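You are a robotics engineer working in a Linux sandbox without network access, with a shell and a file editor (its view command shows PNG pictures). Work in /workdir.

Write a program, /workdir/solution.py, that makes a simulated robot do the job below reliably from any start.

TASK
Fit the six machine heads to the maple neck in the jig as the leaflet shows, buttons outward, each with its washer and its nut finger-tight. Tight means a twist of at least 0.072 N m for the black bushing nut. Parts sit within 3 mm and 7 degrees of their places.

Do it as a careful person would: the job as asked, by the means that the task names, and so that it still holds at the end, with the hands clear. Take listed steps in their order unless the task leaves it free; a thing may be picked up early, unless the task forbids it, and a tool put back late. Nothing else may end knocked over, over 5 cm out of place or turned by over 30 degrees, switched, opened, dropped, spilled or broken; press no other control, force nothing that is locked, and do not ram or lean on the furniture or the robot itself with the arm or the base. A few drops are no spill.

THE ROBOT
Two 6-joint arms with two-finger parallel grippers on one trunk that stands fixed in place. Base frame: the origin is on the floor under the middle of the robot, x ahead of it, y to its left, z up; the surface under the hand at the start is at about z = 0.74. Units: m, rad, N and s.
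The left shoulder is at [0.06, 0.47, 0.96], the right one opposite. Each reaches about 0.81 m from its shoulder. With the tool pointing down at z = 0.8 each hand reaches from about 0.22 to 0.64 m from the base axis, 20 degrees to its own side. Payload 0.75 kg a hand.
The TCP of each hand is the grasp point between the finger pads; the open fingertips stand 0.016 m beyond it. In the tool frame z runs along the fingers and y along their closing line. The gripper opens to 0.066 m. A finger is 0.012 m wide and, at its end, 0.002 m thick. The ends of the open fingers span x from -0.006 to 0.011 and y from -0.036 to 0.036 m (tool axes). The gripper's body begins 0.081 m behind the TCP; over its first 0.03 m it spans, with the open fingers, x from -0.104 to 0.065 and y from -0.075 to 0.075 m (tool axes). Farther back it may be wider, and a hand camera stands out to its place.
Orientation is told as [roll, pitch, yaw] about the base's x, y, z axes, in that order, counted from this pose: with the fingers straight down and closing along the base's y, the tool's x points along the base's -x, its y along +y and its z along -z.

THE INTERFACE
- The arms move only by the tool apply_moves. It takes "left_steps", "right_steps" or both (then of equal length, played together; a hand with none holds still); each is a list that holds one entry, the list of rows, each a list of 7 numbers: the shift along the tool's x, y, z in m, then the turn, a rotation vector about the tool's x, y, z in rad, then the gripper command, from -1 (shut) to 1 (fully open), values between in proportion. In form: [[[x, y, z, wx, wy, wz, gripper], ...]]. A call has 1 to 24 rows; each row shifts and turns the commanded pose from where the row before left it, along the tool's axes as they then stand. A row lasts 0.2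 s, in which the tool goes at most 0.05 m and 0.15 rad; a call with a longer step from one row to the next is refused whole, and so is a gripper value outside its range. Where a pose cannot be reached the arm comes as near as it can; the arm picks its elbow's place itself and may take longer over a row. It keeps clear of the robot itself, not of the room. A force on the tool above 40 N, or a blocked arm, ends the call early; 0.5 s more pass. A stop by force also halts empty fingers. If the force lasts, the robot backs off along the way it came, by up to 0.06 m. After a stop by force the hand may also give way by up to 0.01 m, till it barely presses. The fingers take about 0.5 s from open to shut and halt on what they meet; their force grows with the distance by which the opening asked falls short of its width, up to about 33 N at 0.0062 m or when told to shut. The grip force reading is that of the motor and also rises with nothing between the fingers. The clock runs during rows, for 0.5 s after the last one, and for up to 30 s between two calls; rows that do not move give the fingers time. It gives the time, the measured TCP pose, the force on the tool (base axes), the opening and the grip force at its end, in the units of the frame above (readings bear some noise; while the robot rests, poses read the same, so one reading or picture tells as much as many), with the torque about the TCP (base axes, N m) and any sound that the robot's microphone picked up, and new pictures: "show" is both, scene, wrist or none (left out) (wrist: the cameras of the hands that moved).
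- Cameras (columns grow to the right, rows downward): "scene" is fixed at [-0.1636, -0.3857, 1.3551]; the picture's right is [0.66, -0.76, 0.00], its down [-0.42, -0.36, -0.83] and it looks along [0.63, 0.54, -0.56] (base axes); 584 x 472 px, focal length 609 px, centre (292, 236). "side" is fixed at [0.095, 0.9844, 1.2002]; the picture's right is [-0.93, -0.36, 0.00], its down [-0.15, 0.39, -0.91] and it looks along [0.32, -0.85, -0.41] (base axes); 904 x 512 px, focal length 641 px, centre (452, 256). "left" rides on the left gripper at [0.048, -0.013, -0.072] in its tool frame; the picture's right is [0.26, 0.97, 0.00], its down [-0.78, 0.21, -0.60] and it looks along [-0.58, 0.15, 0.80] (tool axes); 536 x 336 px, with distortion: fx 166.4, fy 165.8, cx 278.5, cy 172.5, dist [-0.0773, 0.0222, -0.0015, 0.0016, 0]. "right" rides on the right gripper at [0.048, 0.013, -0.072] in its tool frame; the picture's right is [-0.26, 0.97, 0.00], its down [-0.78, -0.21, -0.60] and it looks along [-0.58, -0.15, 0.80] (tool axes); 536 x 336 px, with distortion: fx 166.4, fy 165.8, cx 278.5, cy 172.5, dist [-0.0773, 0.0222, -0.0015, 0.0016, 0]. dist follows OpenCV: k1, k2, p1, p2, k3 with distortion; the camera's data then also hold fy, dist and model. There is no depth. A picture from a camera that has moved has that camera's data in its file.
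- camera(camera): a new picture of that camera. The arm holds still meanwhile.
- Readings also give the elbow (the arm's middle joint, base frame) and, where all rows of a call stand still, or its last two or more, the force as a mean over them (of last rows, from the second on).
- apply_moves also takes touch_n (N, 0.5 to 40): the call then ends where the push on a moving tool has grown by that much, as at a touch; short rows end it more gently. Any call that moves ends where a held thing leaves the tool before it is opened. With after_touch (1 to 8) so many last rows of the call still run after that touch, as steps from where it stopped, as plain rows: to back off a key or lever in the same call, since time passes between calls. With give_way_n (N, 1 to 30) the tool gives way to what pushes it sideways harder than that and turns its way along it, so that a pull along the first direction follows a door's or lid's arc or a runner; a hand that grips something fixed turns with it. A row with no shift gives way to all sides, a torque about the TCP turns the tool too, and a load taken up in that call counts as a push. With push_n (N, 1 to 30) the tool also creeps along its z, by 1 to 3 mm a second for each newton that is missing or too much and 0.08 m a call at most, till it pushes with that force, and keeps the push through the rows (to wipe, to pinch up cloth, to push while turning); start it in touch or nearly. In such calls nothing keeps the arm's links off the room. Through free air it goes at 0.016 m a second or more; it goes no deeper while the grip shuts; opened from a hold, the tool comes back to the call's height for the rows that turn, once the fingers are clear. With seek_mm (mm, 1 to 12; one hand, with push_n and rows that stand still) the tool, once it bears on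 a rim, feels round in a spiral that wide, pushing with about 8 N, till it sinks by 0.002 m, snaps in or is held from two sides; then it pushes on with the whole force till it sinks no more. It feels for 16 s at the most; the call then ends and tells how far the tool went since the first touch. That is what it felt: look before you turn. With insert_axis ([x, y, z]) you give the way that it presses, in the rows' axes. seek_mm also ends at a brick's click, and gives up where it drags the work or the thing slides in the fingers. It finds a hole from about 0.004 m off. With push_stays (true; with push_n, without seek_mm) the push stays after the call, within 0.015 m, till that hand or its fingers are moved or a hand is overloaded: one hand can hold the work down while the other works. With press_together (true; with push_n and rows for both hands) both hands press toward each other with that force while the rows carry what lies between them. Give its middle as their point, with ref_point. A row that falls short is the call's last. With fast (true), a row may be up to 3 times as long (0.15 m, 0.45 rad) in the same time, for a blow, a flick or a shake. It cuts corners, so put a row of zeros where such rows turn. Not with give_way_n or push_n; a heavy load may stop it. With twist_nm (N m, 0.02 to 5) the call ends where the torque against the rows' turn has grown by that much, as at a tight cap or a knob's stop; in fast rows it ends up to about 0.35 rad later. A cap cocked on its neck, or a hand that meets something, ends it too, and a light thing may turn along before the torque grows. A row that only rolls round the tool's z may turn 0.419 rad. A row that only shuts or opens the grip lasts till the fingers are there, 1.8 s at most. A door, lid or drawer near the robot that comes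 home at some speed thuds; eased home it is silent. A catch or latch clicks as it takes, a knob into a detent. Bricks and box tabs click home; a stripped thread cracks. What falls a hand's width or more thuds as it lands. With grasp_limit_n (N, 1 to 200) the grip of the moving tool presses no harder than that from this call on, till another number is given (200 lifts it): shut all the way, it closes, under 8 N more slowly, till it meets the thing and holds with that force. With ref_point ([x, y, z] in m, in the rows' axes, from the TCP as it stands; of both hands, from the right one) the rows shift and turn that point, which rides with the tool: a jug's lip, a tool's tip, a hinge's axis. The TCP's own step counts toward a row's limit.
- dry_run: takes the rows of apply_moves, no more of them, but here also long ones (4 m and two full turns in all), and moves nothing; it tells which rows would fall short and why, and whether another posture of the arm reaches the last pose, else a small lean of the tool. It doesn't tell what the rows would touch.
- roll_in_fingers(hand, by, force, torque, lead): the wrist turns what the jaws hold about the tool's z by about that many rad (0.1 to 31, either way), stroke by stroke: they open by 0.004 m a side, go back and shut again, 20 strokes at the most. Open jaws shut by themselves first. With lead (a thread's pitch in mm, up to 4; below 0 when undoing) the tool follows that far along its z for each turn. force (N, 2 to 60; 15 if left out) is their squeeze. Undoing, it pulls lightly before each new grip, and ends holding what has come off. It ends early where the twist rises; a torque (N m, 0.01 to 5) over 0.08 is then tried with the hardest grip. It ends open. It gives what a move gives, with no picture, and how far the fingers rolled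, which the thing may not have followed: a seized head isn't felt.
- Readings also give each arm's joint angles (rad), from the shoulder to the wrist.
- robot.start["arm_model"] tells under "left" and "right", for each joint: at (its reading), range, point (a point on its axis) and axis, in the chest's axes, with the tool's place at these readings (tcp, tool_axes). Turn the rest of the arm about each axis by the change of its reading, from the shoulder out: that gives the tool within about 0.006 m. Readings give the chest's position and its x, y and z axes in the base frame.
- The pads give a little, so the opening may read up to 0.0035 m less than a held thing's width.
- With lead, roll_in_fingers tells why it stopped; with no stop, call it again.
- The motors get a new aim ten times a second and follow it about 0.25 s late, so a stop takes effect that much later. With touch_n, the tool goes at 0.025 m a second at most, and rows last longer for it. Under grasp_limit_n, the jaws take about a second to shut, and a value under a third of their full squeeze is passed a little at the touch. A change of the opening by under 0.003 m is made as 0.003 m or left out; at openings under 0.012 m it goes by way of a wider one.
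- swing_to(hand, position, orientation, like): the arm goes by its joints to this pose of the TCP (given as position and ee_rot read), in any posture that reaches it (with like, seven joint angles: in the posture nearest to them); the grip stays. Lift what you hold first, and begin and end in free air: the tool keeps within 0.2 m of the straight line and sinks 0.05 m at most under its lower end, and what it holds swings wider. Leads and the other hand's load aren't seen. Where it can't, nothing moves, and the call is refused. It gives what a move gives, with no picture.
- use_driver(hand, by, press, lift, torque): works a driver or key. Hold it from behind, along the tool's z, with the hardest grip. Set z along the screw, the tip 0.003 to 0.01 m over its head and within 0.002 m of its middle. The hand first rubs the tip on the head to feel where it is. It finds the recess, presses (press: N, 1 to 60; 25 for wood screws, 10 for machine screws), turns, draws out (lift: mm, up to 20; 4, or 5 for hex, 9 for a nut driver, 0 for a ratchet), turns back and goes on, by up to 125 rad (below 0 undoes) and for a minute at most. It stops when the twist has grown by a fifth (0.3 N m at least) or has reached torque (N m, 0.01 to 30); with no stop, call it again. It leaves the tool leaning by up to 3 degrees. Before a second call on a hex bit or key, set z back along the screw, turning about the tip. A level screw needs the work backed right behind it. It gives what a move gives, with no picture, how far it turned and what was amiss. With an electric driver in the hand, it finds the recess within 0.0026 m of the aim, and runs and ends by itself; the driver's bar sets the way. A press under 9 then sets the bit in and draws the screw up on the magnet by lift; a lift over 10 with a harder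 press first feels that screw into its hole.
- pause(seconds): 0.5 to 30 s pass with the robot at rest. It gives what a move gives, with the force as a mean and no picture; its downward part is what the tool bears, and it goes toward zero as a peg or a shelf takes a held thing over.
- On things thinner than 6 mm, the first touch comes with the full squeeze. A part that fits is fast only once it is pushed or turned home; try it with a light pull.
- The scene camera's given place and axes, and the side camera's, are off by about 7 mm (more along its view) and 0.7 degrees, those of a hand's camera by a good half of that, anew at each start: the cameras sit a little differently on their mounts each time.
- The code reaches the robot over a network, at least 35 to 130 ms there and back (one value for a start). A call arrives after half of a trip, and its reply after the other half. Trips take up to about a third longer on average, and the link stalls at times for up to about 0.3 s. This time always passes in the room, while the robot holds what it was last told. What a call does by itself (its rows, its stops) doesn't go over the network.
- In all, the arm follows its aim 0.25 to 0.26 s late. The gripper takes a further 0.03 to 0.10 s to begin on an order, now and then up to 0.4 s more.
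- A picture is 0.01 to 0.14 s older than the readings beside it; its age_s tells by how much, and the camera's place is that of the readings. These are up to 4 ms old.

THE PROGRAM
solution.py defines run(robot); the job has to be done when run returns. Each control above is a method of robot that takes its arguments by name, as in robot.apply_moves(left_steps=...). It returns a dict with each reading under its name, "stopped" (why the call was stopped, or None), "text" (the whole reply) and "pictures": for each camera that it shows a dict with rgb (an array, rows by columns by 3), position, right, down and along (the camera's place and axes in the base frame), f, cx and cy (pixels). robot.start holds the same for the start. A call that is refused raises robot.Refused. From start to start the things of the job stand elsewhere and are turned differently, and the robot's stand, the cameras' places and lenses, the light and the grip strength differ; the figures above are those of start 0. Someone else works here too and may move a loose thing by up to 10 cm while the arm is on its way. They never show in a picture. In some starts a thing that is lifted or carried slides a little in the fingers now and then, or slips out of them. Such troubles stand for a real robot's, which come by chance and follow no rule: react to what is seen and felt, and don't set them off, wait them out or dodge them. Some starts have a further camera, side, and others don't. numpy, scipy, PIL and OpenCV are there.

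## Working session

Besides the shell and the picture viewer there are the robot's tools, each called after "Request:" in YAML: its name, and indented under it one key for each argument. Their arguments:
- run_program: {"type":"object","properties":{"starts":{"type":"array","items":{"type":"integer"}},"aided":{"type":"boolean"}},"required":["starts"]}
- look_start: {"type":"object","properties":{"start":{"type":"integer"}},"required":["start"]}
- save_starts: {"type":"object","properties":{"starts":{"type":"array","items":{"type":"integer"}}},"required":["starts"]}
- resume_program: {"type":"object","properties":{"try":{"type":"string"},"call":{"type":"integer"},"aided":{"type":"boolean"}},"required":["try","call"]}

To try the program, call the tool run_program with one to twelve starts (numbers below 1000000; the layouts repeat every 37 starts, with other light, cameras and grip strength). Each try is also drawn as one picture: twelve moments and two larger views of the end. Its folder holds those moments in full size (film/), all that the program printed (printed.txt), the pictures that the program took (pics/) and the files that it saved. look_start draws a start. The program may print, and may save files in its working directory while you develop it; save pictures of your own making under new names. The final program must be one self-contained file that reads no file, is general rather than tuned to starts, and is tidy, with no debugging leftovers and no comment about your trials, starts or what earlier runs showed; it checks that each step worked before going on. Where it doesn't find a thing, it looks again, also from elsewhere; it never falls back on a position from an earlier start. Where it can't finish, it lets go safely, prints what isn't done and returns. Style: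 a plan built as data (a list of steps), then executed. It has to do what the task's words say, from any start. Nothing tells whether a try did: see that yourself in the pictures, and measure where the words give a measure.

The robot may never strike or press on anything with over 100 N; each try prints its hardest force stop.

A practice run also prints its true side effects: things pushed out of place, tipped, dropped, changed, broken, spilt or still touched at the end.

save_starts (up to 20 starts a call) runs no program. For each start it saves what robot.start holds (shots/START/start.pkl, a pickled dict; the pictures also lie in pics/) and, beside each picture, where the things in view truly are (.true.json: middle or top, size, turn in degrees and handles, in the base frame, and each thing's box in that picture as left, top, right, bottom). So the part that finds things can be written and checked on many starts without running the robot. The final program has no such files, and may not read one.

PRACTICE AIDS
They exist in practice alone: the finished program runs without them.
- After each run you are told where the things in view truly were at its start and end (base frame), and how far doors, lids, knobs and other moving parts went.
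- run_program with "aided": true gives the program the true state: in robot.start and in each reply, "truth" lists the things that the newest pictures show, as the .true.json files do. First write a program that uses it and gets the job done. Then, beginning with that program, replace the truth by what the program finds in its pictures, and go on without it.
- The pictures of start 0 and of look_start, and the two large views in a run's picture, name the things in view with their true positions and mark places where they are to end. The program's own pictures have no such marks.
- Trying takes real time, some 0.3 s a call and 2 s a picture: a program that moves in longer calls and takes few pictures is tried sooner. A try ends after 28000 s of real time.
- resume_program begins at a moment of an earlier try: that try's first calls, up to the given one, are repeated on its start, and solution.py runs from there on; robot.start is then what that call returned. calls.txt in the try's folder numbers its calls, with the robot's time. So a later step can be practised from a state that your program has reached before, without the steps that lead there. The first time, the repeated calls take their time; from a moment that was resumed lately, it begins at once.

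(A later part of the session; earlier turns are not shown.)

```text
truly, at the start (base frame, m): maple guitar neck middle [0.575, 0.27, 0.753], turned -91.0 degrees; black machine head middle [0.346, 0.545, 0.763], turned 55.0 degrees; steel washer middle [0.34, 0.199, 0.741], turned 124.0 degrees; black machine head middle [0.37, 0.408, 0.763], turned -167.0 degrees; steel washer middle [0.291, 0.174, 0.741], turned 77.0 degrees; black machine head middle [0.279, 0.451, 0.763], turned -26.0 degrees; steel washer middle [0.298, 0.095, 0.749], turned 93.0 degrees; black machine head middle [0.299, 0.27, 0.763], turned 19.0 degrees; steel washer middle [0.268, -0.022, 0.741], turned 88.0 degrees; black machine head middle [0.375, 0.316, 0.763], turned 25.0 degrees; steel washer middle [0.436, -0.167, 0.741], turned 51.0 degrees; black machine head middle [0.364, 0.126, 0.763], turned 173.0 degrees; steel washer middle [0.299, -0.114, 0.749], turned 92.0 degrees; black bushing nut middle [0.373, -0.13, 0.743], turned 127.0 degrees; black bushing nut middle [0.369, 0.052, 0.743], turned 99.0 degrees; black bushing nut middle [0.379, -0.035, 0.743], turned 18.0 degrees
truly, at the end (base frame, m): maple guitar neck middle [0.463, 0.195, 0.778], turned -90.0 degrees; black machine head middle [0.5, -0.088, 0.775], turned -92.0 degrees; steel washer middle [0.483, -0.002, 0.78], turned 63.0 degrees; black machine head middle [0.425, -0.044, 0.775], turned 87.0 degrees; steel washer middle [0.44, -0.046, 0.78], turned 33.0 degrees; black machine head middle [0.425, -0.087, 0.775], turned 88.0 degrees; steel washer middle [0.44, -0.003, 0.78], turned 42.0 degrees; black machine head middle [0.424, -0.002, 0.775], turned 87.0 degrees; steel washer middle [0.484, -0.045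, 0.78], turned 113.0 degrees; black machine head middle [0.5, -0.046, 0.775], turned -92.0 degrees; steel washer middle [0.484, -0.087, 0.78], turned 95.0 degrees; black machine head middle [0.499, -0.003, 0.775], turned -90.0 degrees; steel washer middle [0.44, -0.087, 0.78], turned 111.0 degrees; black bushing nut middle [0.44, -0.087, 0.784], turned 134.0 degrees; black bushing nut middle [0.484, -0.045, 0.784], turned 75.0 degrees; black bushing nut middle [0.44, -0.003, 0.784], turned -28.0 degrees
    6 s  find the jig: done
   98 s  calibrate the arms on the jig: done
  146 s  find the parts: done
  146 s  make room round the jig: done
  146 s  keep the neck off the plate: done
  227 s  seat machine head 1: done
  294 s  seat machine head 2: done
  359 s  seat machine head 3: done
  432 s  seat machine head 4: done
  492 s  seat machine head 5: done
  561 s  seat machine head 6: done
  561 s  refine the calibration: done
  608 s  lay the heel on its rest: done
  663 s  lower the neck over the posts: done
  685 s  align the neck: done
  729 s  fit washer 1: done
  779 s  fit washer 2: done
  831 s  fit washer 3: done
  889 s  fit washer 4: done
  929 s  fit washer 5: done
  969 s  fit washer 6: done
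 1020 s  start nut 1: done
 1283 s  tighten nut 1: done
 1327 s  start nut 2: done
 1603 s  tighten nut 2: done
 1655 s  start nut 3: done
 2023 s  tighten nut 3: done
 2076 s  start nut 4: done
 2339 s  tighten nut 4: done
 2384 s  start nut 5: done
 2670 s  tighten nut 5: done
 2724 s  start nut 6: done
 3014 s  tighten nut 6: done
 3024 s  stand clear: done
All six machine heads are fitted.

start 115: the program ran to its end; ended at 3189 s after 1627 calls; force stops 0; side effects: none; picture: runs/036_start115/film.png
truly, at the start (base frame, m): maple guitar neck middle [0.635, 0.08, 0.753], turned -90.0 degrees; black machine head middle [0.388, 0.453, 0.763], turned 25.0 degrees; steel washer middle [0.437, 0.11, 0.741], turned 88.0 degrees; black machine head middle [0.396, 0.151, 0.763], turned 82.0 degrees; steel washer middle [0.348, 0.017, 0.749], turned 90.0 degrees; black machine head middle [0.366, 0.341, 0.763], turned -159.0 degrees; steel washer middle [0.333, -0.031, 0.741], turned 91.0 degrees; black machine head middle [0.42, 0.05, 0.763], turned -26.0 degrees; black machine head middle [0.427, -0.086, 0.763], turned 175.0 degrees; steel washer middle [0.335, -0.113, 0.741], turned 90.0 degrees; black machine head middle [0.366, 0.267, 0.763], turned 168.0 degrees; steel washer middle [0.367, -0.184, 0.741], turned 93.0 degrees; black bushing nut middle [0.404, -0.032, 0.743], turned 174.0 degrees; black bushing nut middle [0.308, 0.162, 0.743], turned -164.0 degrees; black bushing nut middle [0.409, -0.237, 0.743], turned 167.0 degrees; black bushing nut middle [0.571, 0.125, 0.743], turned -37.0 degrees
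truly, at the end (base frame, m): maple guitar neck middle [0.512, 0.145, 0.778], turned -90.0 degrees; black machine head middle [0.474, -0.052, 0.775], turned 87.0 degrees; steel washer middle [0.49, -0.095, 0.78], turned 81.0 degrees; black machine head middle [0.55, -0.137, 0.775], turned -91.0 degrees; steel washer middle [0.534, -0.136, 0.78], turned 75.0 degrees; black machine head middle [0.474, -0.136, 0.775], turned 87.0 degrees; steel washer middle [0.491, -0.137, 0.78], turned 70.0 degrees; black machine head middle [0.549, -0.053, 0.775], turned -90.0 degrees; steel washer middle [0.533, -0.052, 0.78], turned 136.0 degrees; black machine head middle [0.55, -0.095, 0.775], turned -92.0 degrees; steel washer middle [0.49, -0.053, 0.78], turned -32.0 degrees; black machine head middle [0.475, -0.094, 0.775], turned 88.0 degrees; steel washer middle [0.534, -0.095, 0.78], turned 133.0 degrees; black bushing nut middle [0.534, -0.053, 0.784], turned 124.0 degrees; black bushing nut middle [0.49, -0.053, 0.784], turned -38.0 degrees; black bushing nut middle [0.534, -0.095, 0.784], turned -167.0 degrees
    5 s  find the jig: done
   89 s  calibrate the arms on the jig: done
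  136 s  find the parts: done
  196 s  make room round the jig: done
  196 s  keep the neck off the plate: done
  255 s  seat machine head 1: done
  315 s  seat machine head 2: done
  377 s  seat machine head 3: done
  475 s  seat machine head 4: done
  567 s  seat machine head 5: done
  663 s  seat machine head 6: done
  663 s  refine the calibration: done
  718 s  lay the heel on its rest: done
  773 s  lower the neck over the posts: done
  839 s  align the neck: done
  883 s  fit washer 1: done
  940 s  fit washer 2: done
  989 s  fit washer 3: done
 1009 s  fit washer 4: the washer is not where it was
 1009 s  recover: done
 1046 s  fit washer 4: done
 1102 s  fit washer 5: done
 1152 s  fit washer 6: done
 1196 s  start nut 1: done
 1476 s  tighten nut 1: done
 1531 s  start nut 2: done
 1819 s  tighten nut 2: done
 1876 s  start nut 3: done
 2167 s  tighten nut 3: done
 2213 s  start nut 4: done
 2483 s  tighten nut 4: done
 2537 s  start nut 5: done
 2806 s  tighten nut 5: done
 2872 s  start nut 6: done
 3179 s  tighten nut 6: done
 3188 s  stand clear: done
All six machine heads are fitted.

start 116: the program ran to its end; ended at 3281 s after 1724 calls; force stops 0; side effects: none; picture: runs/036_start116/film.png
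truly, at the start (base frame, m): maple guitar neck middle [0.636, 0.128, 0.753], turned -91.0 degrees; black machine head middle [0.41, 0.318, 0.763], turned -18.0 degrees; steel washer middle [0.404, 0.084, 0.741], turned 99.0 degrees; black machine head middle [0.403, 0.145, 0.763], turned 114.0 degrees; steel washer middle [0.382, 0.024, 0.741], turned 94.0 degrees; black machine head middle [0.409, 0.508, 0.763], turned -12.0 degrees; steel washer middle [0.318, 0.019, 0.741], turned 84.0 degrees; black machine head middle [0.421, 0.028, 0.763], turned -11.0 degrees; steel washer middle [0.333, -0.025, 0.741], turned 85.0 degrees; black machine head middle [0.334, 0.137, 0.763], turned 177.0 degrees; steel washer middle [0.389, -0.114, 0.741], turned 116.0 degrees; black machine head middle [0.566, 0.057, 0.763], turned 180.0 degrees; steel washer middle [0.398, -0.158, 0.741], turned 88.0 degrees; black bushing nut middle [0.333, 0.356, 0.743], turned 99.0 degrees; black bushing nut middle [0.396, 0.253, 0.743], turned -112.0 degrees; black bushing nut middle [0.44, 0.25, 0.743], turned 148.0 degrees
truly, at the end (base frame, m): maple guitar neck middle [0.51, 0.144, 0.778], turned -90.0 degrees; black machine head middle [0.55, -0.138, 0.775], turned -92.0 degrees; steel washer middle [0.489, -0.053, 0.78], turned -131.0 degrees; black machine head middle [0.474, -0.094, 0.775], turned 87.0 degrees; steel washer middle [0.534, -0.095, 0.78], turned 41.0 degrees; black machine head middle [0.55, -0.096, 0.775], turned -93.0 degrees; steel washer middle [0.49, -0.137, 0.78], turned 120.0 degrees; black machine head middle [0.55, -0.053, 0.775], turned -92.0 degrees; steel washer middle [0.49, -0.095, 0.78], turned 138.0 degrees; black machine head middle [0.474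, -0.052, 0.775], turned 87.0 degrees; steel washer middle [0.534, -0.053, 0.78], turned -134.0 degrees; black machine head middle [0.474, -0.136, 0.775], turned 87.0 degrees; steel washer middle [0.534, -0.137, 0.78], turned 77.0 degrees; black bushing nut middle [0.49, -0.053, 0.784], turned 137.0 degrees; black bushing nut middle [0.49, -0.137, 0.784], turned -173.0 degrees; black bushing nut middle [0.49, -0.095, 0.784], turned 73.0 degrees
   24 s  find the jig: done
  107 s  calibrate the arms on the jig: done
  153 s  find the parts: done
  153 s  make room round the jig: done
  153 s  keep the neck off the plate: done
  241 s  seat machine head 1: done
  336 s  seat machine head 2: done
  401 s  seat machine head 3: done
  507 s  seat machine head 4: done
  592 s  seat machine head 5: done
  676 s  seat machine head 6: done
  676 s  refine the calibration: done
  714 s  lay the heel on its rest: done
  770 s  lower the neck over the posts: done
  794 s  align the neck: done
  831 s  fit washer 1: done
  865 s  fit washer 2: done
  908 s  fit washer 3: done
  928 s  fit washer 4: the right arm was stopped: stopped in row 11 (right hand): the held thing left the tool; the commanded pose is now the measured one
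  935 s  recover: done
  956 s  fit washer 4: the right arm was stopped: stopped in row 4 (right hand): the held thing left the tool; the commanded pose is now the measured one
  964 s  recover: done
  999 s  fit washer 4: done
 1018 s  fit washer 5: the right arm was stopped: stopped in row 3 (right hand): the held thing left the tool; the commanded pose is now the measured one
 1030 s  recover: done
 1052 s  fit washer 5: the right arm was stopped: stopped in row 5 (right hand): the held thing left the tool; the commanded pose is now the measured one
 1059 s  recover: done
 1102 s  fit washer 5: done
 1148 s  fit washer 6: done
 1197 s  start nut 1: done
 1466 s  tighten nut 1: done
 1520 s  start nut 2: done
 1808 s  tighten nut 2: done
 1854 s  start nut 3: done
 2190 s  tighten nut 3: done
 2282 s  start nut 4: done
 2541 s  tighten nut 4: done
 2629 s  start nut 5: done
 2907 s  tighten nut 5: done
 2972 s  start nut 6: done
 3271 s  tighten nut 6: done
 3281 s  stand clear: done
All six machine heads are fitted.

start 117: the program ran to its end; ended at 3369 s after 1687 calls; force stops 0; side effects: none; picture: runs/036_start117/film.png
truly, at the start (base frame, m): maple guitar neck middle [0.651, 0.089, 0.753], turned -90.0 degrees; black machine head middle [0.414, 0.42, 0.763], turned -113.0 degrees; steel washer middle [0.345, 0.089, 0.746], turned 88.0 degrees; black machine head middle [0.412, 0.303, 0.763], turned -8.0 degrees; steel washer middle [0.406, 0.06, 0.741], turned 73.0 degrees; black machine head middle [0.363, 0.37, 0.763], turned 89.0 degrees; steel washer middle [0.332, -0.024, 0.741], turned 96.0 degrees; black machine head middle [0.397, 0.496, 0.763], turned 18.0 degrees; steel washer middle [0.423, 0.024, 0.741],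 turned 85.0 degrees; black machine head middle [0.43, 0.222, 0.763], turned 27.0 degrees; steel washer middle [0.332, -0.06, 0.741], turned 82.0 degrees; black machine head middle [0.415, -0.111, 0.763], turned -47.0 degrees; steel washer middle [0.391, -0.177, 0.741], turned 118.0 degrees; black bushing nut middle [0.369, 0.271, 0.743], turned -52.0 degrees; black bushing nut middle [0.441, 0.059, 0.743], turned 171.0 degrees; black bushing nut middle [0.352, 0.158, 0.743], turned -96.0 degrees
truly, at the end (base frame, m): maple guitar neck middle [0.511, 0.144, 0.778], turned -90.0 degrees; black machine head middle [0.55, -0.096, 0.775], turned -93.0 degrees; steel washer middle [0.491, -0.053, 0.78], turned 26.0 degrees; black machine head middle [0.475, -0.136, 0.775], turned 89.0 degrees; steel washer middle [0.534, -0.053, 0.78], turned 53.0 degrees; black machine head middle [0.475, -0.094, 0.775], turned 88.0 degrees; steel washer middle [0.491, -0.137, 0.78], turned -32.0 degrees; black machine head middle [0.55, -0.138, 0.775], turned -93.0 degrees; steel washer middle [0.534, -0.095, 0.78], turned -14.0 degrees; black machine head middle [0.475, -0.052, 0.775], turned 88.0 degrees; steel washer middle [0.49, -0.095, 0.78], turned -86.0 degrees; black machine head middle [0.55, -0.054, 0.775], turned -93.0 degrees; steel washer middle [0.534, -0.138, 0.78], turned 113.0 degrees; black bushing nut middle [0.49, -0.053, 0.784], turned -155.0 degrees; black bushing nut middle [0.49, -0.137, 0.784], turned 131.0 degrees; black bushing nut middle [0.49, -0.095, 0.784], turned -69.0 degrees
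    6 s  find the jig: done
   98 s  calibrate the arms on the jig: done
  145 s  find the parts: done
  206 s  make room round the jig: done
  206 s  keep the neck off the plate: done
  272 s  seat machine head 1: done
  368 s  seat machine head 2: done
  427 s  seat machine head 3: done
  549 s  seat machine head 4: done
  659 s  seat machine head 5: done
  757 s  seat machine head 6: done
  757 s  refine the calibration: done
  815 s  lay the heel on its rest: done
  882 s  lower the neck over the posts: done
  906 s  align the neck: done
  993 s  fit washer 1: done
 1049 s  fit washer 2: done
 1084 s  fit washer 3: done
 1125 s  fit washer 4: done
 1188 s  fit washer 5: done
 1213 s  fit washer 6: the right arm was stopped: stopped in row 16 (right hand): the held thing left the tool; the commanded pose is now the measured one
 1222 s  recover: done
 1276 s  fit washer 6: done
 1328 s  start nut 1: done
 1611 s  tighten nut 1: done
 1659 s  start nut 2: done
 1948 s  tighten nut 2: done
 2002 s  start nut 3: done
 2365 s  tighten nut 3: done
 2415 s  start nut 4: done
 2687 s  tighten nut 4: done
 2737 s  start nut 5: done
 3018 s  tighten nut 5: done
 3071 s  start nut 6: done
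 3360 s  tighten nut 6: done
 3369 s  stand clear: done
All six machine heads are fitted.

start 118: the program ran to its end; ended at 1971 s after 840 calls; force stops 0; side effects: none; picture: runs/036_start118/film.png
truly, at the start (base frame, m): maple guitar neck middle [0.735, 0.256, 0.753], turned -89.0 degrees; black machine head middle [0.565, 0.598, 0.763], turned -127.0 degrees; steel washer middle [0.531, 0.184, 0.741], turned 79.0 degrees; black machine head middle [0.486, 0.253, 0.763], turned -166.0 degrees; steel washer middle [0.49, 0.005, 0.741], turned 89.0 degrees; black machine head middle [0.507, 0.347, 0.763], turned -26.0 degrees; steel washer middle [0.486, 0.118, 0.741], turned 111.0 degrees; black machine head middle [0.423, 0.254, 0.763], turned -79.0 degrees; steel washer middle [0.488, -0.068, 0.741], turned 95.0 degrees; black machine head middle [0.441, 0.425, 0.763], turned 102.0 degrees; steel washer middle [0.43, -0.046, 0.741], turned 88.0 degrees; black machine head middle [0.5, 0.457, 0.763], turned -8.0 degrees; steel washer middle [0.49, -0.186, 0.741], turned 60.0 degrees; black bushing nut middle [0.516, -0.029, 0.743], turned 179.0 degrees; black bushing nut middle [0.452, 0.184, 0.743], turned -155.0 degrees; black bushing nut middle [0.531, 0.121, 0.743], turned -150.0 degrees
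truly, at the end (base frame, m): maple guitar neck middle [0.613, 0.193, 0.778], turned -90.0 degrees; black machine head middle [0.575, -0.003, 0.775], turned 90.0 degrees; steel washer middle [0.635, -0.008, 0.787], turned 20.0 degrees; black machine head middle [0.575, -0.087, 0.775], turned 90.0 degrees; steel washer middle [0.635, -0.087, 0.78], turned 98.0 degrees; black machine head middle [0.65, -0.045, 0.775], turned -90.0 degrees; steel washer middle [0.629, -0.001, 0.787], turned -163.0 degrees; black machine head middle [0.65, -0.087, 0.775], turned -90.0 degrees; steel washer middle [0.635, -0.045, 0.78], turned 152.0 degrees; black machine head middle [0.575, -0.045, 0.775], turned 90.0 degrees; steel washer middle [0.702, 0.019, 0.741], turned -1.0 degrees; black machine head middle [0.65, -0.003, 0.775], turned -89.0 degrees; steel washer middle [0.645, 0.013, 0.78], turned -169.0 degrees; black bushing nut middle [0.516, -0.029, 0.743], turned 179.0 degrees; black bushing nut middle [0.452, 0.184, 0.743], turned -155.0 degrees; black bushing nut middle [0.531, 0.121, 0.743], turned -150.0 degrees
   24 s  find the jig: done
   96 s  calibrate the arms on the jig: done
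  140 s  find the parts: done
  140 s  make room round the jig: done
  140 s  keep the neck off the plate: done
  275 s  seat machine head 1: done
  366 s  seat machine head 2: done
  431 s  seat machine head 3: done
  537 s  seat machine head 4: done
  633 s  seat machine head 5: done
  724 s  seat machine head 6: done
  724 s  refine the calibration: done
  786 s  lay the heel on its rest: done
  845 s  lower the neck over the posts: done
  910 s  align the neck: done
  956 s  fit washer 1: done
  998 s  fit washer 2: done
 1135 s  fit washer 3: the washer is not on its post
 1135 s  recover: done
 1518 s  fit washer 3: the washer is not on its post
 1518 s  recover: done
 1595 s  fit washer 3: the fingers missed the washer
 1595 s  recover: done
 1776 s  fit washer 3: the washer is not on its post
 1776 s  recover: done
 1858 s  fit washer 3: the washer hangs on the sleeve
 1858 s  recover: done
 1953 s  fit washer 3: the washer is not on its post
 1953 s  recover: done
 1953 s  fit washer 3: no washer is found within reach
 1953 s  recover: done
 1953 s  fit washer 3: no washer is found within reach
 1953 s  recover: done
 1971 s  stand clear: done
Not done: fit washer 3, fit washer 4, fit washer 5, fit washer 6, start nut 1, tighten nut 1, start nut 2, tighten nut 2, start nut 3, tighten nut 3, start nut 4, tighten nut 4, start nut 5, tighten nut 5, start nut 6, tighten nut 6

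start 119: the program ran to its end; ended at 3175 s after 1593 calls; force stops 1, the hardest at 40 N; side effects: none; picture: runs/036_start119/film.png
truly, at the start (base frame, m): maple guitar neck middle [0.589, 0.118, 0.753], turned -88.0 degrees; black machine head middle [0.387, 0.552, 0.763], turned -59.0 degrees; steel washer middle [0.281, 0.212, 0.741], turned 113.0 degrees; black machine head middle [0.328, 0.46, 0.763], turned -74.0 degrees; steel washer middle [0.337, 0.034, 0.741], turned 81.0 degrees; black machine head middle [0.308, 0.577, 0.763], turned -159.0 degrees; steel washer middle [0.284, 0.024, 0.741], turned 98.0 degrees; black machine head middle [0.351, 0.294, 0.763], turned -137.0 degrees; steel washer middle [0.361, -0.052, 0.741], turned 77.0 degrees; black machine head middle [0.37, 0.227, 0.763], turned 78.0 degrees; steel washer middle [0.387, -0.141, 0.741], turned 114.0 degrees; black machine head middle [0.362, 0.095, 0.763], turned 166.0 degrees; steel washer middle [0.33, -0.188, 0.741], turned 98.0 degrees; black bushing nut middle [0.287, 0.366, 0.743], turned -59.0 degrees; black bushing nut middle [0.374, 0.017, 0.743], turned 134.0 degrees; black bushing nut middle [0.348, -0.111, 0.743], turned 111.0 degrees
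truly, at the end (base frame, m): maple guitar neck middle [0.461, 0.194, 0.778], turned -90.0 degrees; black machine head middle [0.5, -0.087, 0.775], turned -92.0 degrees; steel washer middle [0.44, -0.045, 0.78], turned 170.0 degrees; black machine head middle [0.424, -0.044, 0.775], turned 87.0 degrees; steel washer middle [0.484, -0.045, 0.78], turned 73.0 degrees; black machine head middle [0.424, -0.087, 0.775], turned 90.0 degrees; steel washer middle [0.44, -0.003, 0.78], turned -11.0 degrees; black machine head middle [0.5, -0.046, 0.775], turned -93.0 degrees; steel washer middle [0.483, -0.003, 0.78], turned 73.0 degrees; black machine head middle [0.425, -0.002, 0.775], turned 87.0 degrees; steel washer middle [0.484, -0.087, 0.78], turned 106.0 degrees; black machine head middle [0.499, -0.003, 0.775], turned -92.0 degrees; steel washer middle [0.44, -0.087, 0.78], turned 95.0 degrees; black bushing nut middle [0.44, -0.003, 0.784], turned 161.0 degrees; black bushing nut middle [0.484, -0.003, 0.784], turned 85.0 degrees; black bushing nut middle [0.44, -0.087, 0.784], turned 145.0 degrees
    6 s  find the jig: done
  101 s  calibrate the arms on the jig: done
  148 s  find the parts: done
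  148 s  make room round the jig: done
  148 s  keep the neck off the plate: done
  240 s  seat machine head 1: done
  298 s  seat machine head 2: done
  371 s  seat machine head 3: done
  480 s  seat machine head 4: done
  536 s  seat machine head 5: done
  602 s  seat machine head 6: a machine head does not sit in its pocket
  602 s  recover: done
  602 s  keep the neck off the plate: done
  622 s  seat machine head 1: done
  622 s  seat machine head 2: done
  622 s  seat machine head 3: done
  622 s  seat machine head 4: done
  622 s  seat machine head 5: done
  622 s  seat machine head 6: done
  622 s  refine the calibration: done
  679 s  lay the heel on its rest: done
  733 s  lower the neck over the posts: done
  756 s  align the neck: done
  799 s  fit washer 1: done
  854 s  fit washer 2: done
  891 s  fit washer 3: done
  930 s  fit washer 4: done
  996 s  fit washer 5: done
 1031 s  fit washer 6: done
 1080 s  start nut 1: done
 1369 s  tighten nut 1: done
 1413 s  start nut 2: done
 1714 s  tighten nut 2: done
 1765 s  start nut 3: done
 2126 s  tighten nut 3: done
 2188 s  start nut 4: done
 2463 s  tighten nut 4: done
 2504 s  start nut 5: done
 2780 s  tighten nut 5: done
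 2804 s  start nut 6: the left arm was stopped: stopped in row 1 (left hand): the force on the tool passed its limit at 40 N (the readings are from after the stop); the commanded pose is now the measured one
 2805 s  recover: done
 2866 s  start nut 6: done
 3165 s  tighten nut 6: done
 3175 s  stand clear: done
All six machine heads are fitted.

start 120: the program ran to its end; ended at 3588 s after 2047 calls; force stops 0; side effects: none; picture: runs/036_start120/film.png
truly, at the start (base frame, m): maple guitar neck middle [0.684, 0.269, 0.753], turned -90.0 degrees; black machine head middle [0.42, 0.556, 0.763], turned 43.0 degrees; steel washer middle [0.48, 0.149, 0.741], turned 110.0 degrees; black machine head middle [0.368, 0.569, 0.763], turned 176.0 degrees; steel washer middle [0.476, 0.249, 0.741], turned 76.0 degrees; black machine head middle [0.475, 0.616, 0.763], turned 103.0 degrees; steel washer middle [0.431, 0.177, 0.741], turned 80.0 degrees; black machine head middle [0.48, 0.433, 0.763], turned -144.0 degrees; steel washer middle [0.365, 0.065, 0.741], turned 89.0 degrees; black machine head middle [0.416, 0.288, 0.763], turned -24.0 degrees; steel washer middle [0.456, 0.059, 0.741], turned 79.0 degrees; black machine head middle [0.383, 0.362, 0.763], turned 41.0 degrees; steel washer middle [0.4, -0.068, 0.741], turned 93.0 degrees; black bushing nut middle [0.434, 0.223, 0.743], turned 178.0 degrees; black bushing nut middle [0.451, 0.019, 0.743], turned 126.0 degrees; black bushing nut middle [0.457, -0.04, 0.743], turned -151.0 degrees
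truly, at the end (base frame, m): maple guitar neck middle [0.562, 0.294, 0.778], turned -90.0 degrees; black machine head middle [0.6, 0.097, 0.775], turned -92.0 degrees; steel washer middle [0.584, 0.055, 0.78], turned 121.0 degrees; black machine head middle [0.524, 0.098, 0.775], turned 89.0 degrees; steel washer middle [0.54, 0.055, 0.78], turned 109.0 degrees; black machine head middle [0.524, 0.014, 0.775], turned 88.0 degrees; steel washer middle [0.584, 0.097, 0.78], turned 116.0 degrees; black machine head middle [0.6, 0.013, 0.775], turned -91.0 degrees; steel washer middle [0.54, 0.013, 0.78], turned 51.0 degrees; black machine head middle [0.6, 0.054, 0.775], turned -93.0 degrees; steel washer middle [0.583, 0.013, 0.78], turned 135.0 degrees; black machine head middle [0.524, 0.055, 0.775], turned 89.0 degrees; steel washer middle [0.54, 0.097, 0.78], turned 122.0 degrees; black bushing nut middle [0.54, 0.013, 0.784], turned -152.0 degrees; black bushing nut middle [0.584, 0.097, 0.784], turned 99.0 degrees; black bushing nut middle [0.584, 0.055, 0.784], turned -144.0 degrees
   24 s  find the jig: done
  101 s  calibrate the arms on the jig: done
  238 s  find the parts: done
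  238 s  make room round the jig: done
  238 s  keep the neck off the plate: done
  352 s  seat machine head 1: a machine head does not sit in its pocket
  352 s  recover: done
  352 s  keep the neck off the plate: done
  479 s  seat machine head 1: done
  541 s  seat machine head 2: done
  631 s  seat machine head 3: done
  688 s  seat machine head 4: done
  747 s  seat machine head 5: done
  816 s  seat machine head 6: done
  816 s  refine the calibration: done
  862 s  lay the heel on its rest: done
  922 s  lower the neck over the posts: done
  966 s  align the neck: done
 1003 s  fit washer 1: done
 1038 s  fit washer 2: done
 1081 s  fit washer 3: done
 1134 s  fit washer 4: done
 1181 s  fit washer 5: done
 1228 s  fit washer 6: done
 1274 s  start nut 1: done
 1657 s  tighten nut 1: done
 1710 s  start nut 2: done
 2070 s  tighten nut 2: done
 2112 s  start nut 3: done
 2456 s  tighten nut 3: done
 2506 s  start nut 4: done
 2861 s  tighten nut 4: done
 2905 s  start nut 5: done
 3236 s  tighten nut 5: done
 3286 s  start nut 6: done
 3579 s  tighten nut 6: done
 3588 s  stand clear: done
All six machine heads are fitted.

start 121: the program ran to its end; ended at 2851 s after 1407 calls; force stops 0; side effects: none; picture: runs/036_start121/film.png
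truly, at the start (base frame, m): maple guitar neck middle [0.531, 0.169, 0.753], turned -92.0 degrees; black machine head middle [0.41, 0.657, 0.763], turned 135.0 degrees; steel washer middle [0.336, 0.159, 0.741], turned 121.0 degrees; black machine head middle [0.278, 0.316, 0.763], turned 167.0 degrees; steel washer middle [0.218, 0.137, 0.741], turned 84.0 degrees; black machine head middle [0.282, 0.229, 0.763], turned 174.0 degrees; steel washer middle [0.314, 0.018, 0.741], turned 105.0 degrees; black machine head middle [0.253, 0.5, 0.763], turned 29.0 degrees; steel washer middle [0.233, 0.015, 0.741], turned 87.0 degrees; black machine head middle [0.289, 0.146, 0.763], turned 170.0 degrees; steel washer middle [0.292, -0.032, 0.741], turned 68.0 degrees; black machine head middle [0.294, 0.429, 0.763], turned 152.0 degrees; steel washer middle [0.36, -0.112, 0.741], turned 111.0 degrees; black bushing nut middle [0.325, 0.199, 0.743], turned 15.0 degrees; black bushing nut middle [0.32, 0.3, 0.743], turned 32.0 degrees; black bushing nut middle [0.296, -0.086, 0.743], turned -34.0 degrees
truly, at the end (base frame, m): maple guitar neck middle [0.412, 0.244, 0.778], turned -90.0 degrees; black machine head middle [0.45, 0.047, 0.775], turned -90.0 degrees; steel washer middle [0.39, -0.037, 0.78], turned 15.0 degrees; black machine head middle [0.375, 0.005, 0.775], turned 88.0 degrees; steel washer middle [0.39, 0.005, 0.78], turned -166.0 degrees; black machine head middle [0.45, -0.038, 0.775], turned -92.0 degrees; steel washer middle [0.434, 0.005, 0.78], turned 35.0 degrees; black machine head middle [0.375, -0.036, 0.775], turned 89.0 degrees; steel washer middle [0.39, 0.047, 0.78], turned 135.0 degrees; black machine head middle [0.449, 0.004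, 0.775], turned -92.0 degrees; steel washer middle [0.433, 0.047, 0.78], turned -2.0 degrees; black machine head middle [0.375, 0.047, 0.775], turned 88.0 degrees; steel washer middle [0.434, -0.037, 0.78], turned 131.0 degrees; black bushing nut middle [0.39, -0.037, 0.784], turned 90.0 degrees; black bushing nut middle [0.434, 0.047, 0.784], turned 44.0 degrees; black bushing nut middle [0.434, -0.037, 0.784], turned -40.0 degrees
    6 s  find the jig: done
  106 s  calibrate the arms on the jig: done
  154 s  find the parts: done
  154 s  make room round the jig: done
  154 s  keep the neck off the plate: done
  241 s  seat machine head 1: done
  301 s  seat machine head 2: done
  364 s  seat machine head 3: done
  423 s  seat machine head 4: done
  493 s  seat machine head 5: done
  552 s  seat machine head 6: done
  552 s  refine the calibration: done
  594 s  lay the heel on its rest: done
  648 s  lower the neck over the posts: done
  668 s  align the neck: done
  712 s  fit washer 1: done
  768 s  fit washer 2: done
  810 s  fit washer 3: done
  844 s  fit washer 4: done
  878 s  fit washer 5: done
  925 s  fit washer 6: done
  974 s  start nut 1: done
 1235 s  tighten nut 1: done
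 1282 s  start nut 2: done
 1576 s  tighten nut 2: done
 1626 s  start nut 3: done
 1886 s  tighten nut 3: done
 1938 s  start nut 4: done
 2223 s  tighten nut 4: done
 2265 s  start nut 5: done
 2530 s  tighten nut 5: done
 2579 s  start nut 6: done
 2843 s  tighten nut 6: done
 2851 s  stand clear: done
All six machine heads are fitted.

start 122: the program ran to its end; ended at 3477 s after 1854 calls; force stops 0; side effects: none; picture: runs/036_start122/film.png
truly, at the start (base frame, m): maple guitar neck middle [0.655, 0.177, 0.753], turned -89.0 degrees; black machine head middle [0.365, 0.586, 0.763], turned 80.0 degrees; steel washer middle [0.334, 0.181, 0.741], turned 109.0 degrees; black machine head middle [0.422, 0.353, 0.763], turned -1.0 degrees; steel washer middle [0.347, 0.104, 0.749], turned 88.0 degrees; black machine head middle [0.405, 0.104, 0.763], turned 27.0 degrees; steel washer middle [0.347, 0.047, 0.749], turned 85.0 degrees; black machine head middle [0.401, 0.263, 0.763], turned -103.0 degrees; steel washer middle [0.335, -0.025, 0.741], turned 89.0 degrees; black machine head middle [0.347, 0.329, 0.763], turned 88.0 degrees; steel washer middle [0.44, -0.14, 0.741], turned 102.0 degrees; black machine head middle [0.396, 0.002, 0.763], turned -163.0 degrees; steel washer middle [0.402, -0.107, 0.741], turned 90.0 degrees; black bushing nut middle [0.586, 0.308, 0.743], turned -21.0 degrees; black bushing nut middle [0.396, 0.176, 0.743], turned 96.0 degrees; black bushing nut middle [0.406, -0.07, 0.743], turned 81.0 degrees
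truly, at the end (base frame, m): maple guitar neck middle [0.509, 0.194, 0.778], turned -89.0 degrees; black machine head middle [0.474, -0.003, 0.775], turned 89.0 degrees; steel washer middle [0.534, -0.003, 0.78], turned -166.0 degrees; black machine head middle [0.55, -0.088, 0.775], turned -93.0 degrees; steel washer middle [0.489, -0.004, 0.78], turned 62.0 degrees; black machine head middle [0.549, -0.045, 0.775], turned -90.0 degrees; steel washer middle [0.49, -0.087, 0.78], turned -75.0 degrees; black machine head middle [0.474, -0.044, 0.775], turned 87.0 degrees; steel washer middle [0.489, -0.045, 0.78], turned -141.0 degrees; black machine head middle [0.475, -0.087, 0.775], turned 89.0 degrees; steel washer middle [0.534, -0.045, 0.78], turned 83.0 degrees; black machine head middle [0.549, -0.003, 0.775], turned -92.0 degrees; steel washer middle [0.534, -0.087, 0.78], turned 36.0 degrees; black bushing nut middle [0.49, -0.087, 0.784], turned -162.0 degrees; black bushing nut middle [0.49, -0.045, 0.784], turned -36.0 degrees; black bushing nut middle [0.534, -0.087, 0.784], turned 58.0 degrees
   23 s  find the jig: done
  109 s  calibrate the arms on the jig: done
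  156 s  find the parts: done
  216 s  make room round the jig: done
  216 s  keep the neck off the plate: done
  285 s  seat machine head 1: done
  359 s  seat machine head 2: done
  417 s  seat machine head 3: done
  525 s  seat machine head 4: done
  587 s  seat machine head 5: done
  690 s  seat machine head 6: done
  690 s  refine the calibration: done
  730 s  lay the heel on its rest: done
  792 s  lower the neck over the posts: done
  815 s  align the neck: done
  853 s  fit washer 1: done
  904 s  fit washer 2: done
  941 s  fit washer 3: the left arm was stopped: stopped in row 5 (left hand): the held thing left the tool; the commanded pose is now the measured one
  958 s  recover: done
  993 s  fit washer 3: done
 1031 s  fit washer 4: done
 1074 s  fit washer 5: done
 1116 s  fit washer 6: done
 1172 s  start nut 1: done
 1468 s  tighten nut 1: done
 1521 s  start nut 2: done
 1879 s  tighten nut 2: done
 1930 s  start nut 3: done
 2322 s  tighten nut 3: done
 2413 s  start nut 4: done
 2674 s  tighten nut 4: done
 2731 s  start nut 5: done
 3038 s  tighten nut 5: done
 3097 s  start nut 6: done
 3467 s  tighten nut 6: done
 3477 s  stand clear: done
All six machine heads are fitted.
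```

View /workdir/runs/036_start118/film.png

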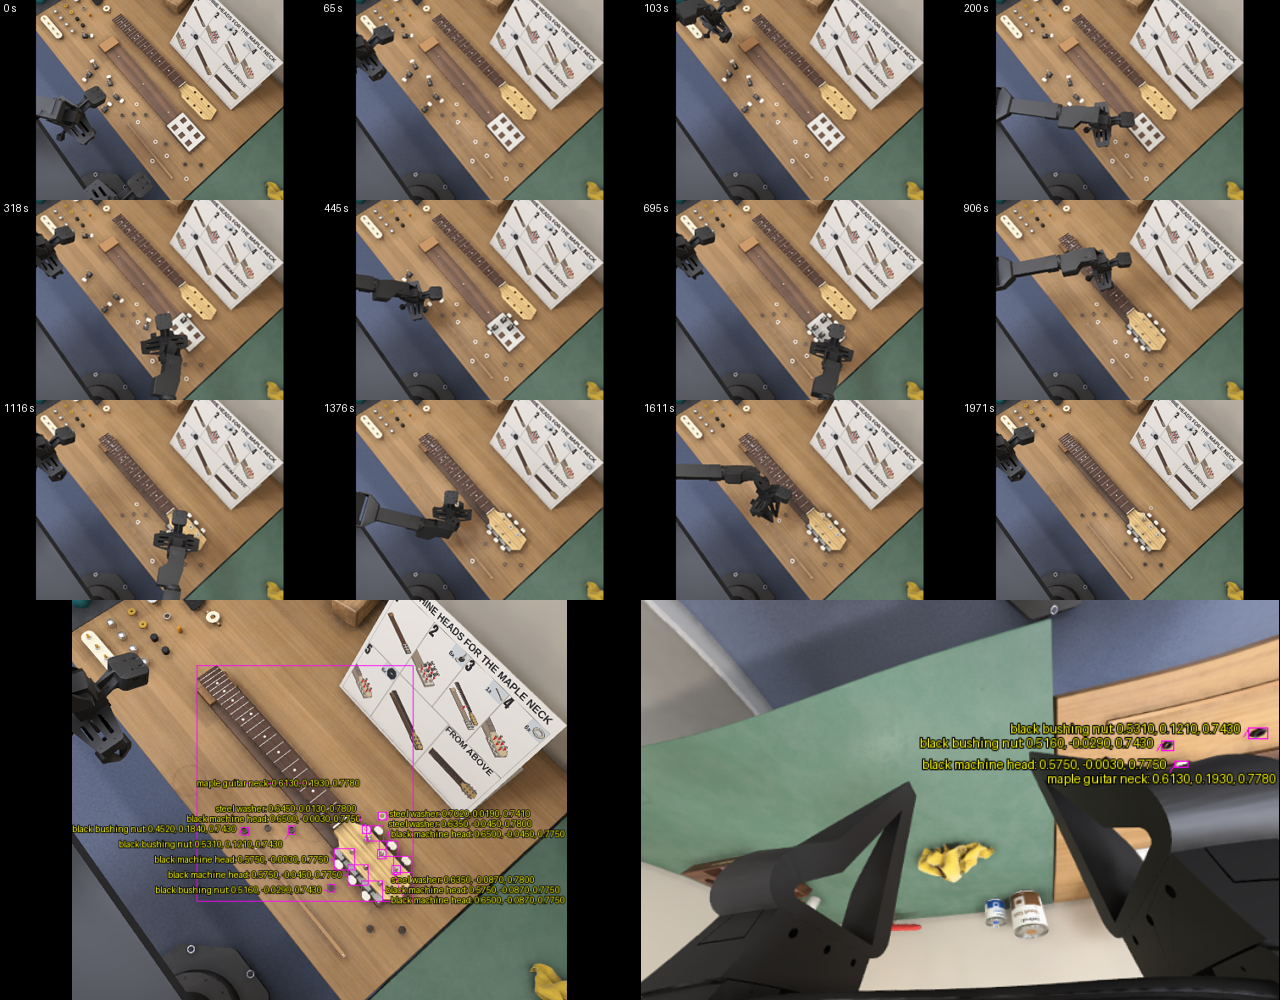

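```bash
cd /workdir && cp solution.py solution_036.py && ls runs/036_start118 runs/036_start118/film && ls runs/036_start118/pics | wc -l && ls runs/036_start118/pics | sed -n '330,420p' | tr '\n' ' '; head -5 runs/036_start118/calls.txt | cut -c1-250
```

```text
runs/036_start118:
calls.txt
film
film.png
pics
printed.txt
solution.py

runs/036_start118/film:
00_0s.png
01_65s.png
02_103s.png
03_200s.png
04_318s.png
05_445s.png
06_695s.png
07_906s.png
08_1116s.png
09_1376s.png
10_1611s.png
11_1971s.png
416
703_right.png 706_right.json 706_right.png 712_left.json 712_left.png 718_left.json 718_left.png 722_left.json 722_left.png 727_left.json 727_left.png 728_left.json 728_left.png 729_left.json 729_left.png 730_left.json 730_left.png 731_left.json 731_left.png 732_left.json 732_left.png 733_left.json 733_left.png 736_left.json 736_left.png 741_left.json 741_left.png 742_left.json 742_left.png 745_left.json 745_left.png 746_left.json 746_left.png 753_left.json 753_left.png 766_left.json 766_left.png 786_right.json 786_right.png 788_right.json 788_right.png 792_right.json 792_right.png 795_right.json 795_right.png 797_right.json 797_right.png 799_right.json 799_right.png 803_left.json 803_left.png 807_right.json 807_right.png 808_right.json 808_right.png 811_right.json 811_right.png 815_right.json 815_right.png 822_right.json 822_right.png 827_right.json 827_right.png 842_right.json 842_right.png 862_right.json 862_right.png 873_right.json 873_right.png 875_right.json 875_right.png 878_right.json 878_right.png 882_right.json 882_right.png 884_right.json 884_right.png 886_right.json 886_right.png 890_left.json 890_left.png 894_right.json 894_right.png 895_right.json 895_right.png 898_right.json 898_right.png 1 3.6 s apply_moves
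2 5.8 s apply_moves
3 9.9 s apply_moves
4 14.6 s apply_moves
5 18.7 s apply_moves
```

```bash
cd /workdir && awk '$2>=995 && $2<=1140' runs/036_start118/calls.txt | awk '{printf "%s:%s ", $1,$2}'; echo; ls runs/036_start118/pics | grep png | awk -F_ '$1+0>=430' | tr '\n' ' '; cat runs/036_start118/pics/842_right.json | head -c 900
```

```text
470:996.1 471:997.1 472:998.1 473:999.9 474:1005.3 475:1008.9 476:1010.0 477:1011.2 478:1012.2 479:1013.2 480:1014.2 481:1015.9 482:1017.1 483:1021.9 484:1023.6 485:1028.4 486:1029.7 487:1030.5 488:1031.3 489:1032.2 490:1033.0 491:1033.9 492:1034.8 493:1036.2 494:1037.0 495:1037.9 496:1038.7 497:1039.5 498:1040.9 499:1042.0 500:1043.0 501:1045.0 502:1046.1 503:1047.0 504:1048.5 505:1049.3 506:1050.3 507:1052.0 508:1053.2 509:1054.2 510:1055.5 511:1059.3 512:1060.6 513:1066.0 514:1068.1 515:1069.3 516:1074.7 517:1075.5 518:1081.0 519:1082.0 520:1085.6 521:1089.2 522:1090.3 523:1095.7 524:1101.1 525:1102.3 526:1103.3 527:1108.8 528:1114.2 529:1115.6 530:1127.0 531:1128.1 532:1133.5 533:1135.1 
431_right.png 433_right.png 435_right.png 437_right.png 443_right.png 447_left.png 448_left.png 449_left.png 461_right.png 465_left.png 466_left.png 469_right.png 475_right.png 480_right.png 496_right.png 499_right.png 504_right.png 509_right.png 522_right.png 526_right.png 531_right.png 536_right.png 551_right.png 560_right.png 562_right.png 566_right.png 569_right.png 571_right.png 573_right.png 577_left.png 581_right.png 583_right.png 586_right.png 590_left.png 591_left.png 592_left.png 593_left.png 594_left.png 595_left.png 599_right.png 600_right.png 601_right.png 602_right.png 606_left.png 607_left.png 608_left.png 609_left.png 610_left.png 611_left.png 612_left.png 617_right.png 618_right.png 622_left.png 625_left.png 626_left.png 627_left.png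 629_left.png 630_left.png 631_left.png 635_right.png 636_right.png 637_right.png 638_right.png 642_left.png 649_left.png 654_left.png 667_left.png 681_right.png 683_right.png 687_right.png 690_right.png 692_right.png 694_right.png 698_left.png 702_right.png 703_right.png 706_right.png 712_left.png 718_left.png 722_left.png 727_left.png 728_left.png 729_left.png 730_left.png 731_left.png 732_left.png 733_left.png 736_left.png 741_left.png 742_left.png 745_left.png 746_left.png 753_left.png 766_left.png 786_right.png 788_right.png 792_right.png 795_right.png 797_right.png 799_right.png 803_left.png 807_right.png 808_right.png 811_right.png 815_right.png 822_right.png 827_right.png 842_right.png 862_right.png 873_right.png 875_right.png 878_right.png 882_right.png 884_right.png 886_right.png 890_left.png 894_right.png 895_right.png 898_right.png {"position": [0.552, -0.0528, 0.8355], "right": [-0.4583, 0.8698, 0.1824], "down": [0.1981, -0.1002, 0.975], "along": [0.8664, 0.483, -0.1263], "f": 166.4, "cx": 278.5, "cy": 172.5, "fy": 165.8, "dist": [-0.0773, 0.0222, -0.0015, 0.0016, 0], "model": "radial", "age_s": 0.046}
```

```bash
cd /workdir && cat > t113.py <<'E'
import cv2,sys,glob,numpy as np,json
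ims=[]
for n in sys.argv[2].split(','):
    f=glob.glob(f'runs/{sys.argv[1]}/pics/{int(n):03d}_*.png')[0];im=cv2.imread(f)
    im=cv2.resize(im[40:280,150:450],None,fx=1.4,fy=1.4,interpolation=cv2.INTER_CUBIC)
    cv2.putText(im,f.split('/')[-1],(3,16),0,.55,(0,0,255),2);ims.append(im)
while len(ims)%4:ims.append(0*ims[0])
cv2.imwrite('v/a.png',np.vstack([np.hstack(ims[i:i+4]) for i in range(0,len(ims),4)]))
E
python3 t113.py 036_start118 469,475,480,496,499,504,509,522,526,531,536,551; tail -3 runs/036_start118/calls.txt
```

```text
838 1964.9 s apply_moves
839 1970.3 s apply_moves
840 1971.3 s apply_moves
```

View /workdir/v/a.png

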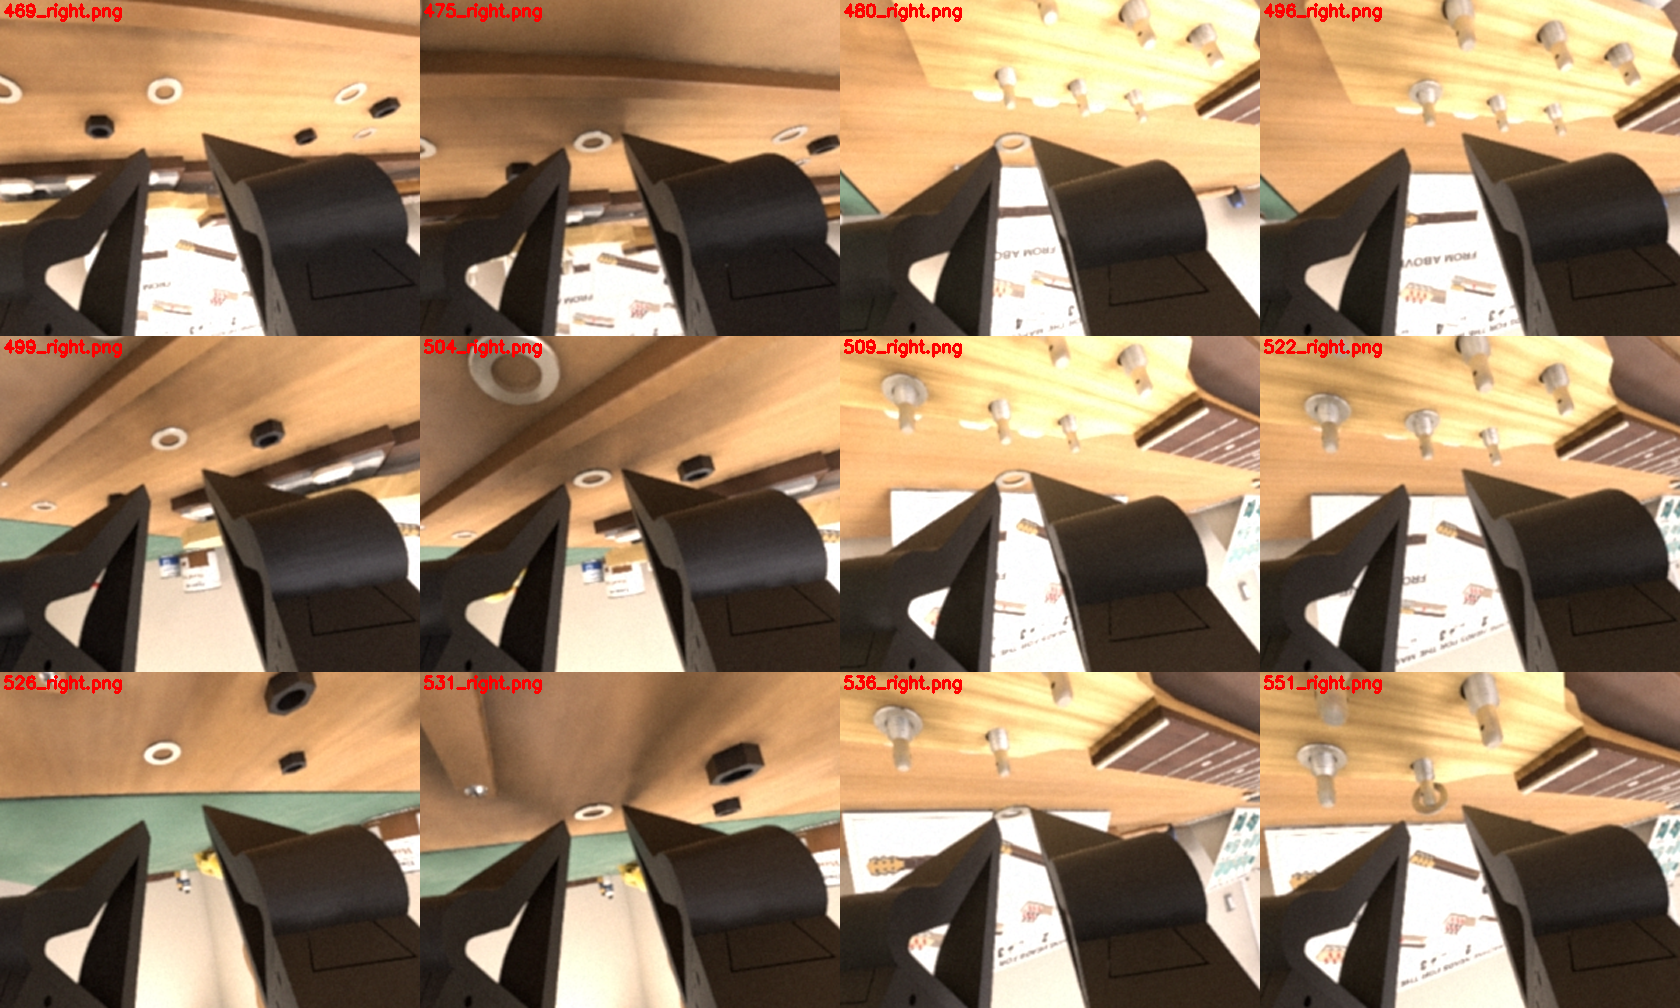

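```bash
cd /workdir && python3 t113.py 036_start118 560,562,566,569,667,681,683,687,766,786,788,792,842,862,873,875
```

```text
(no output)
```

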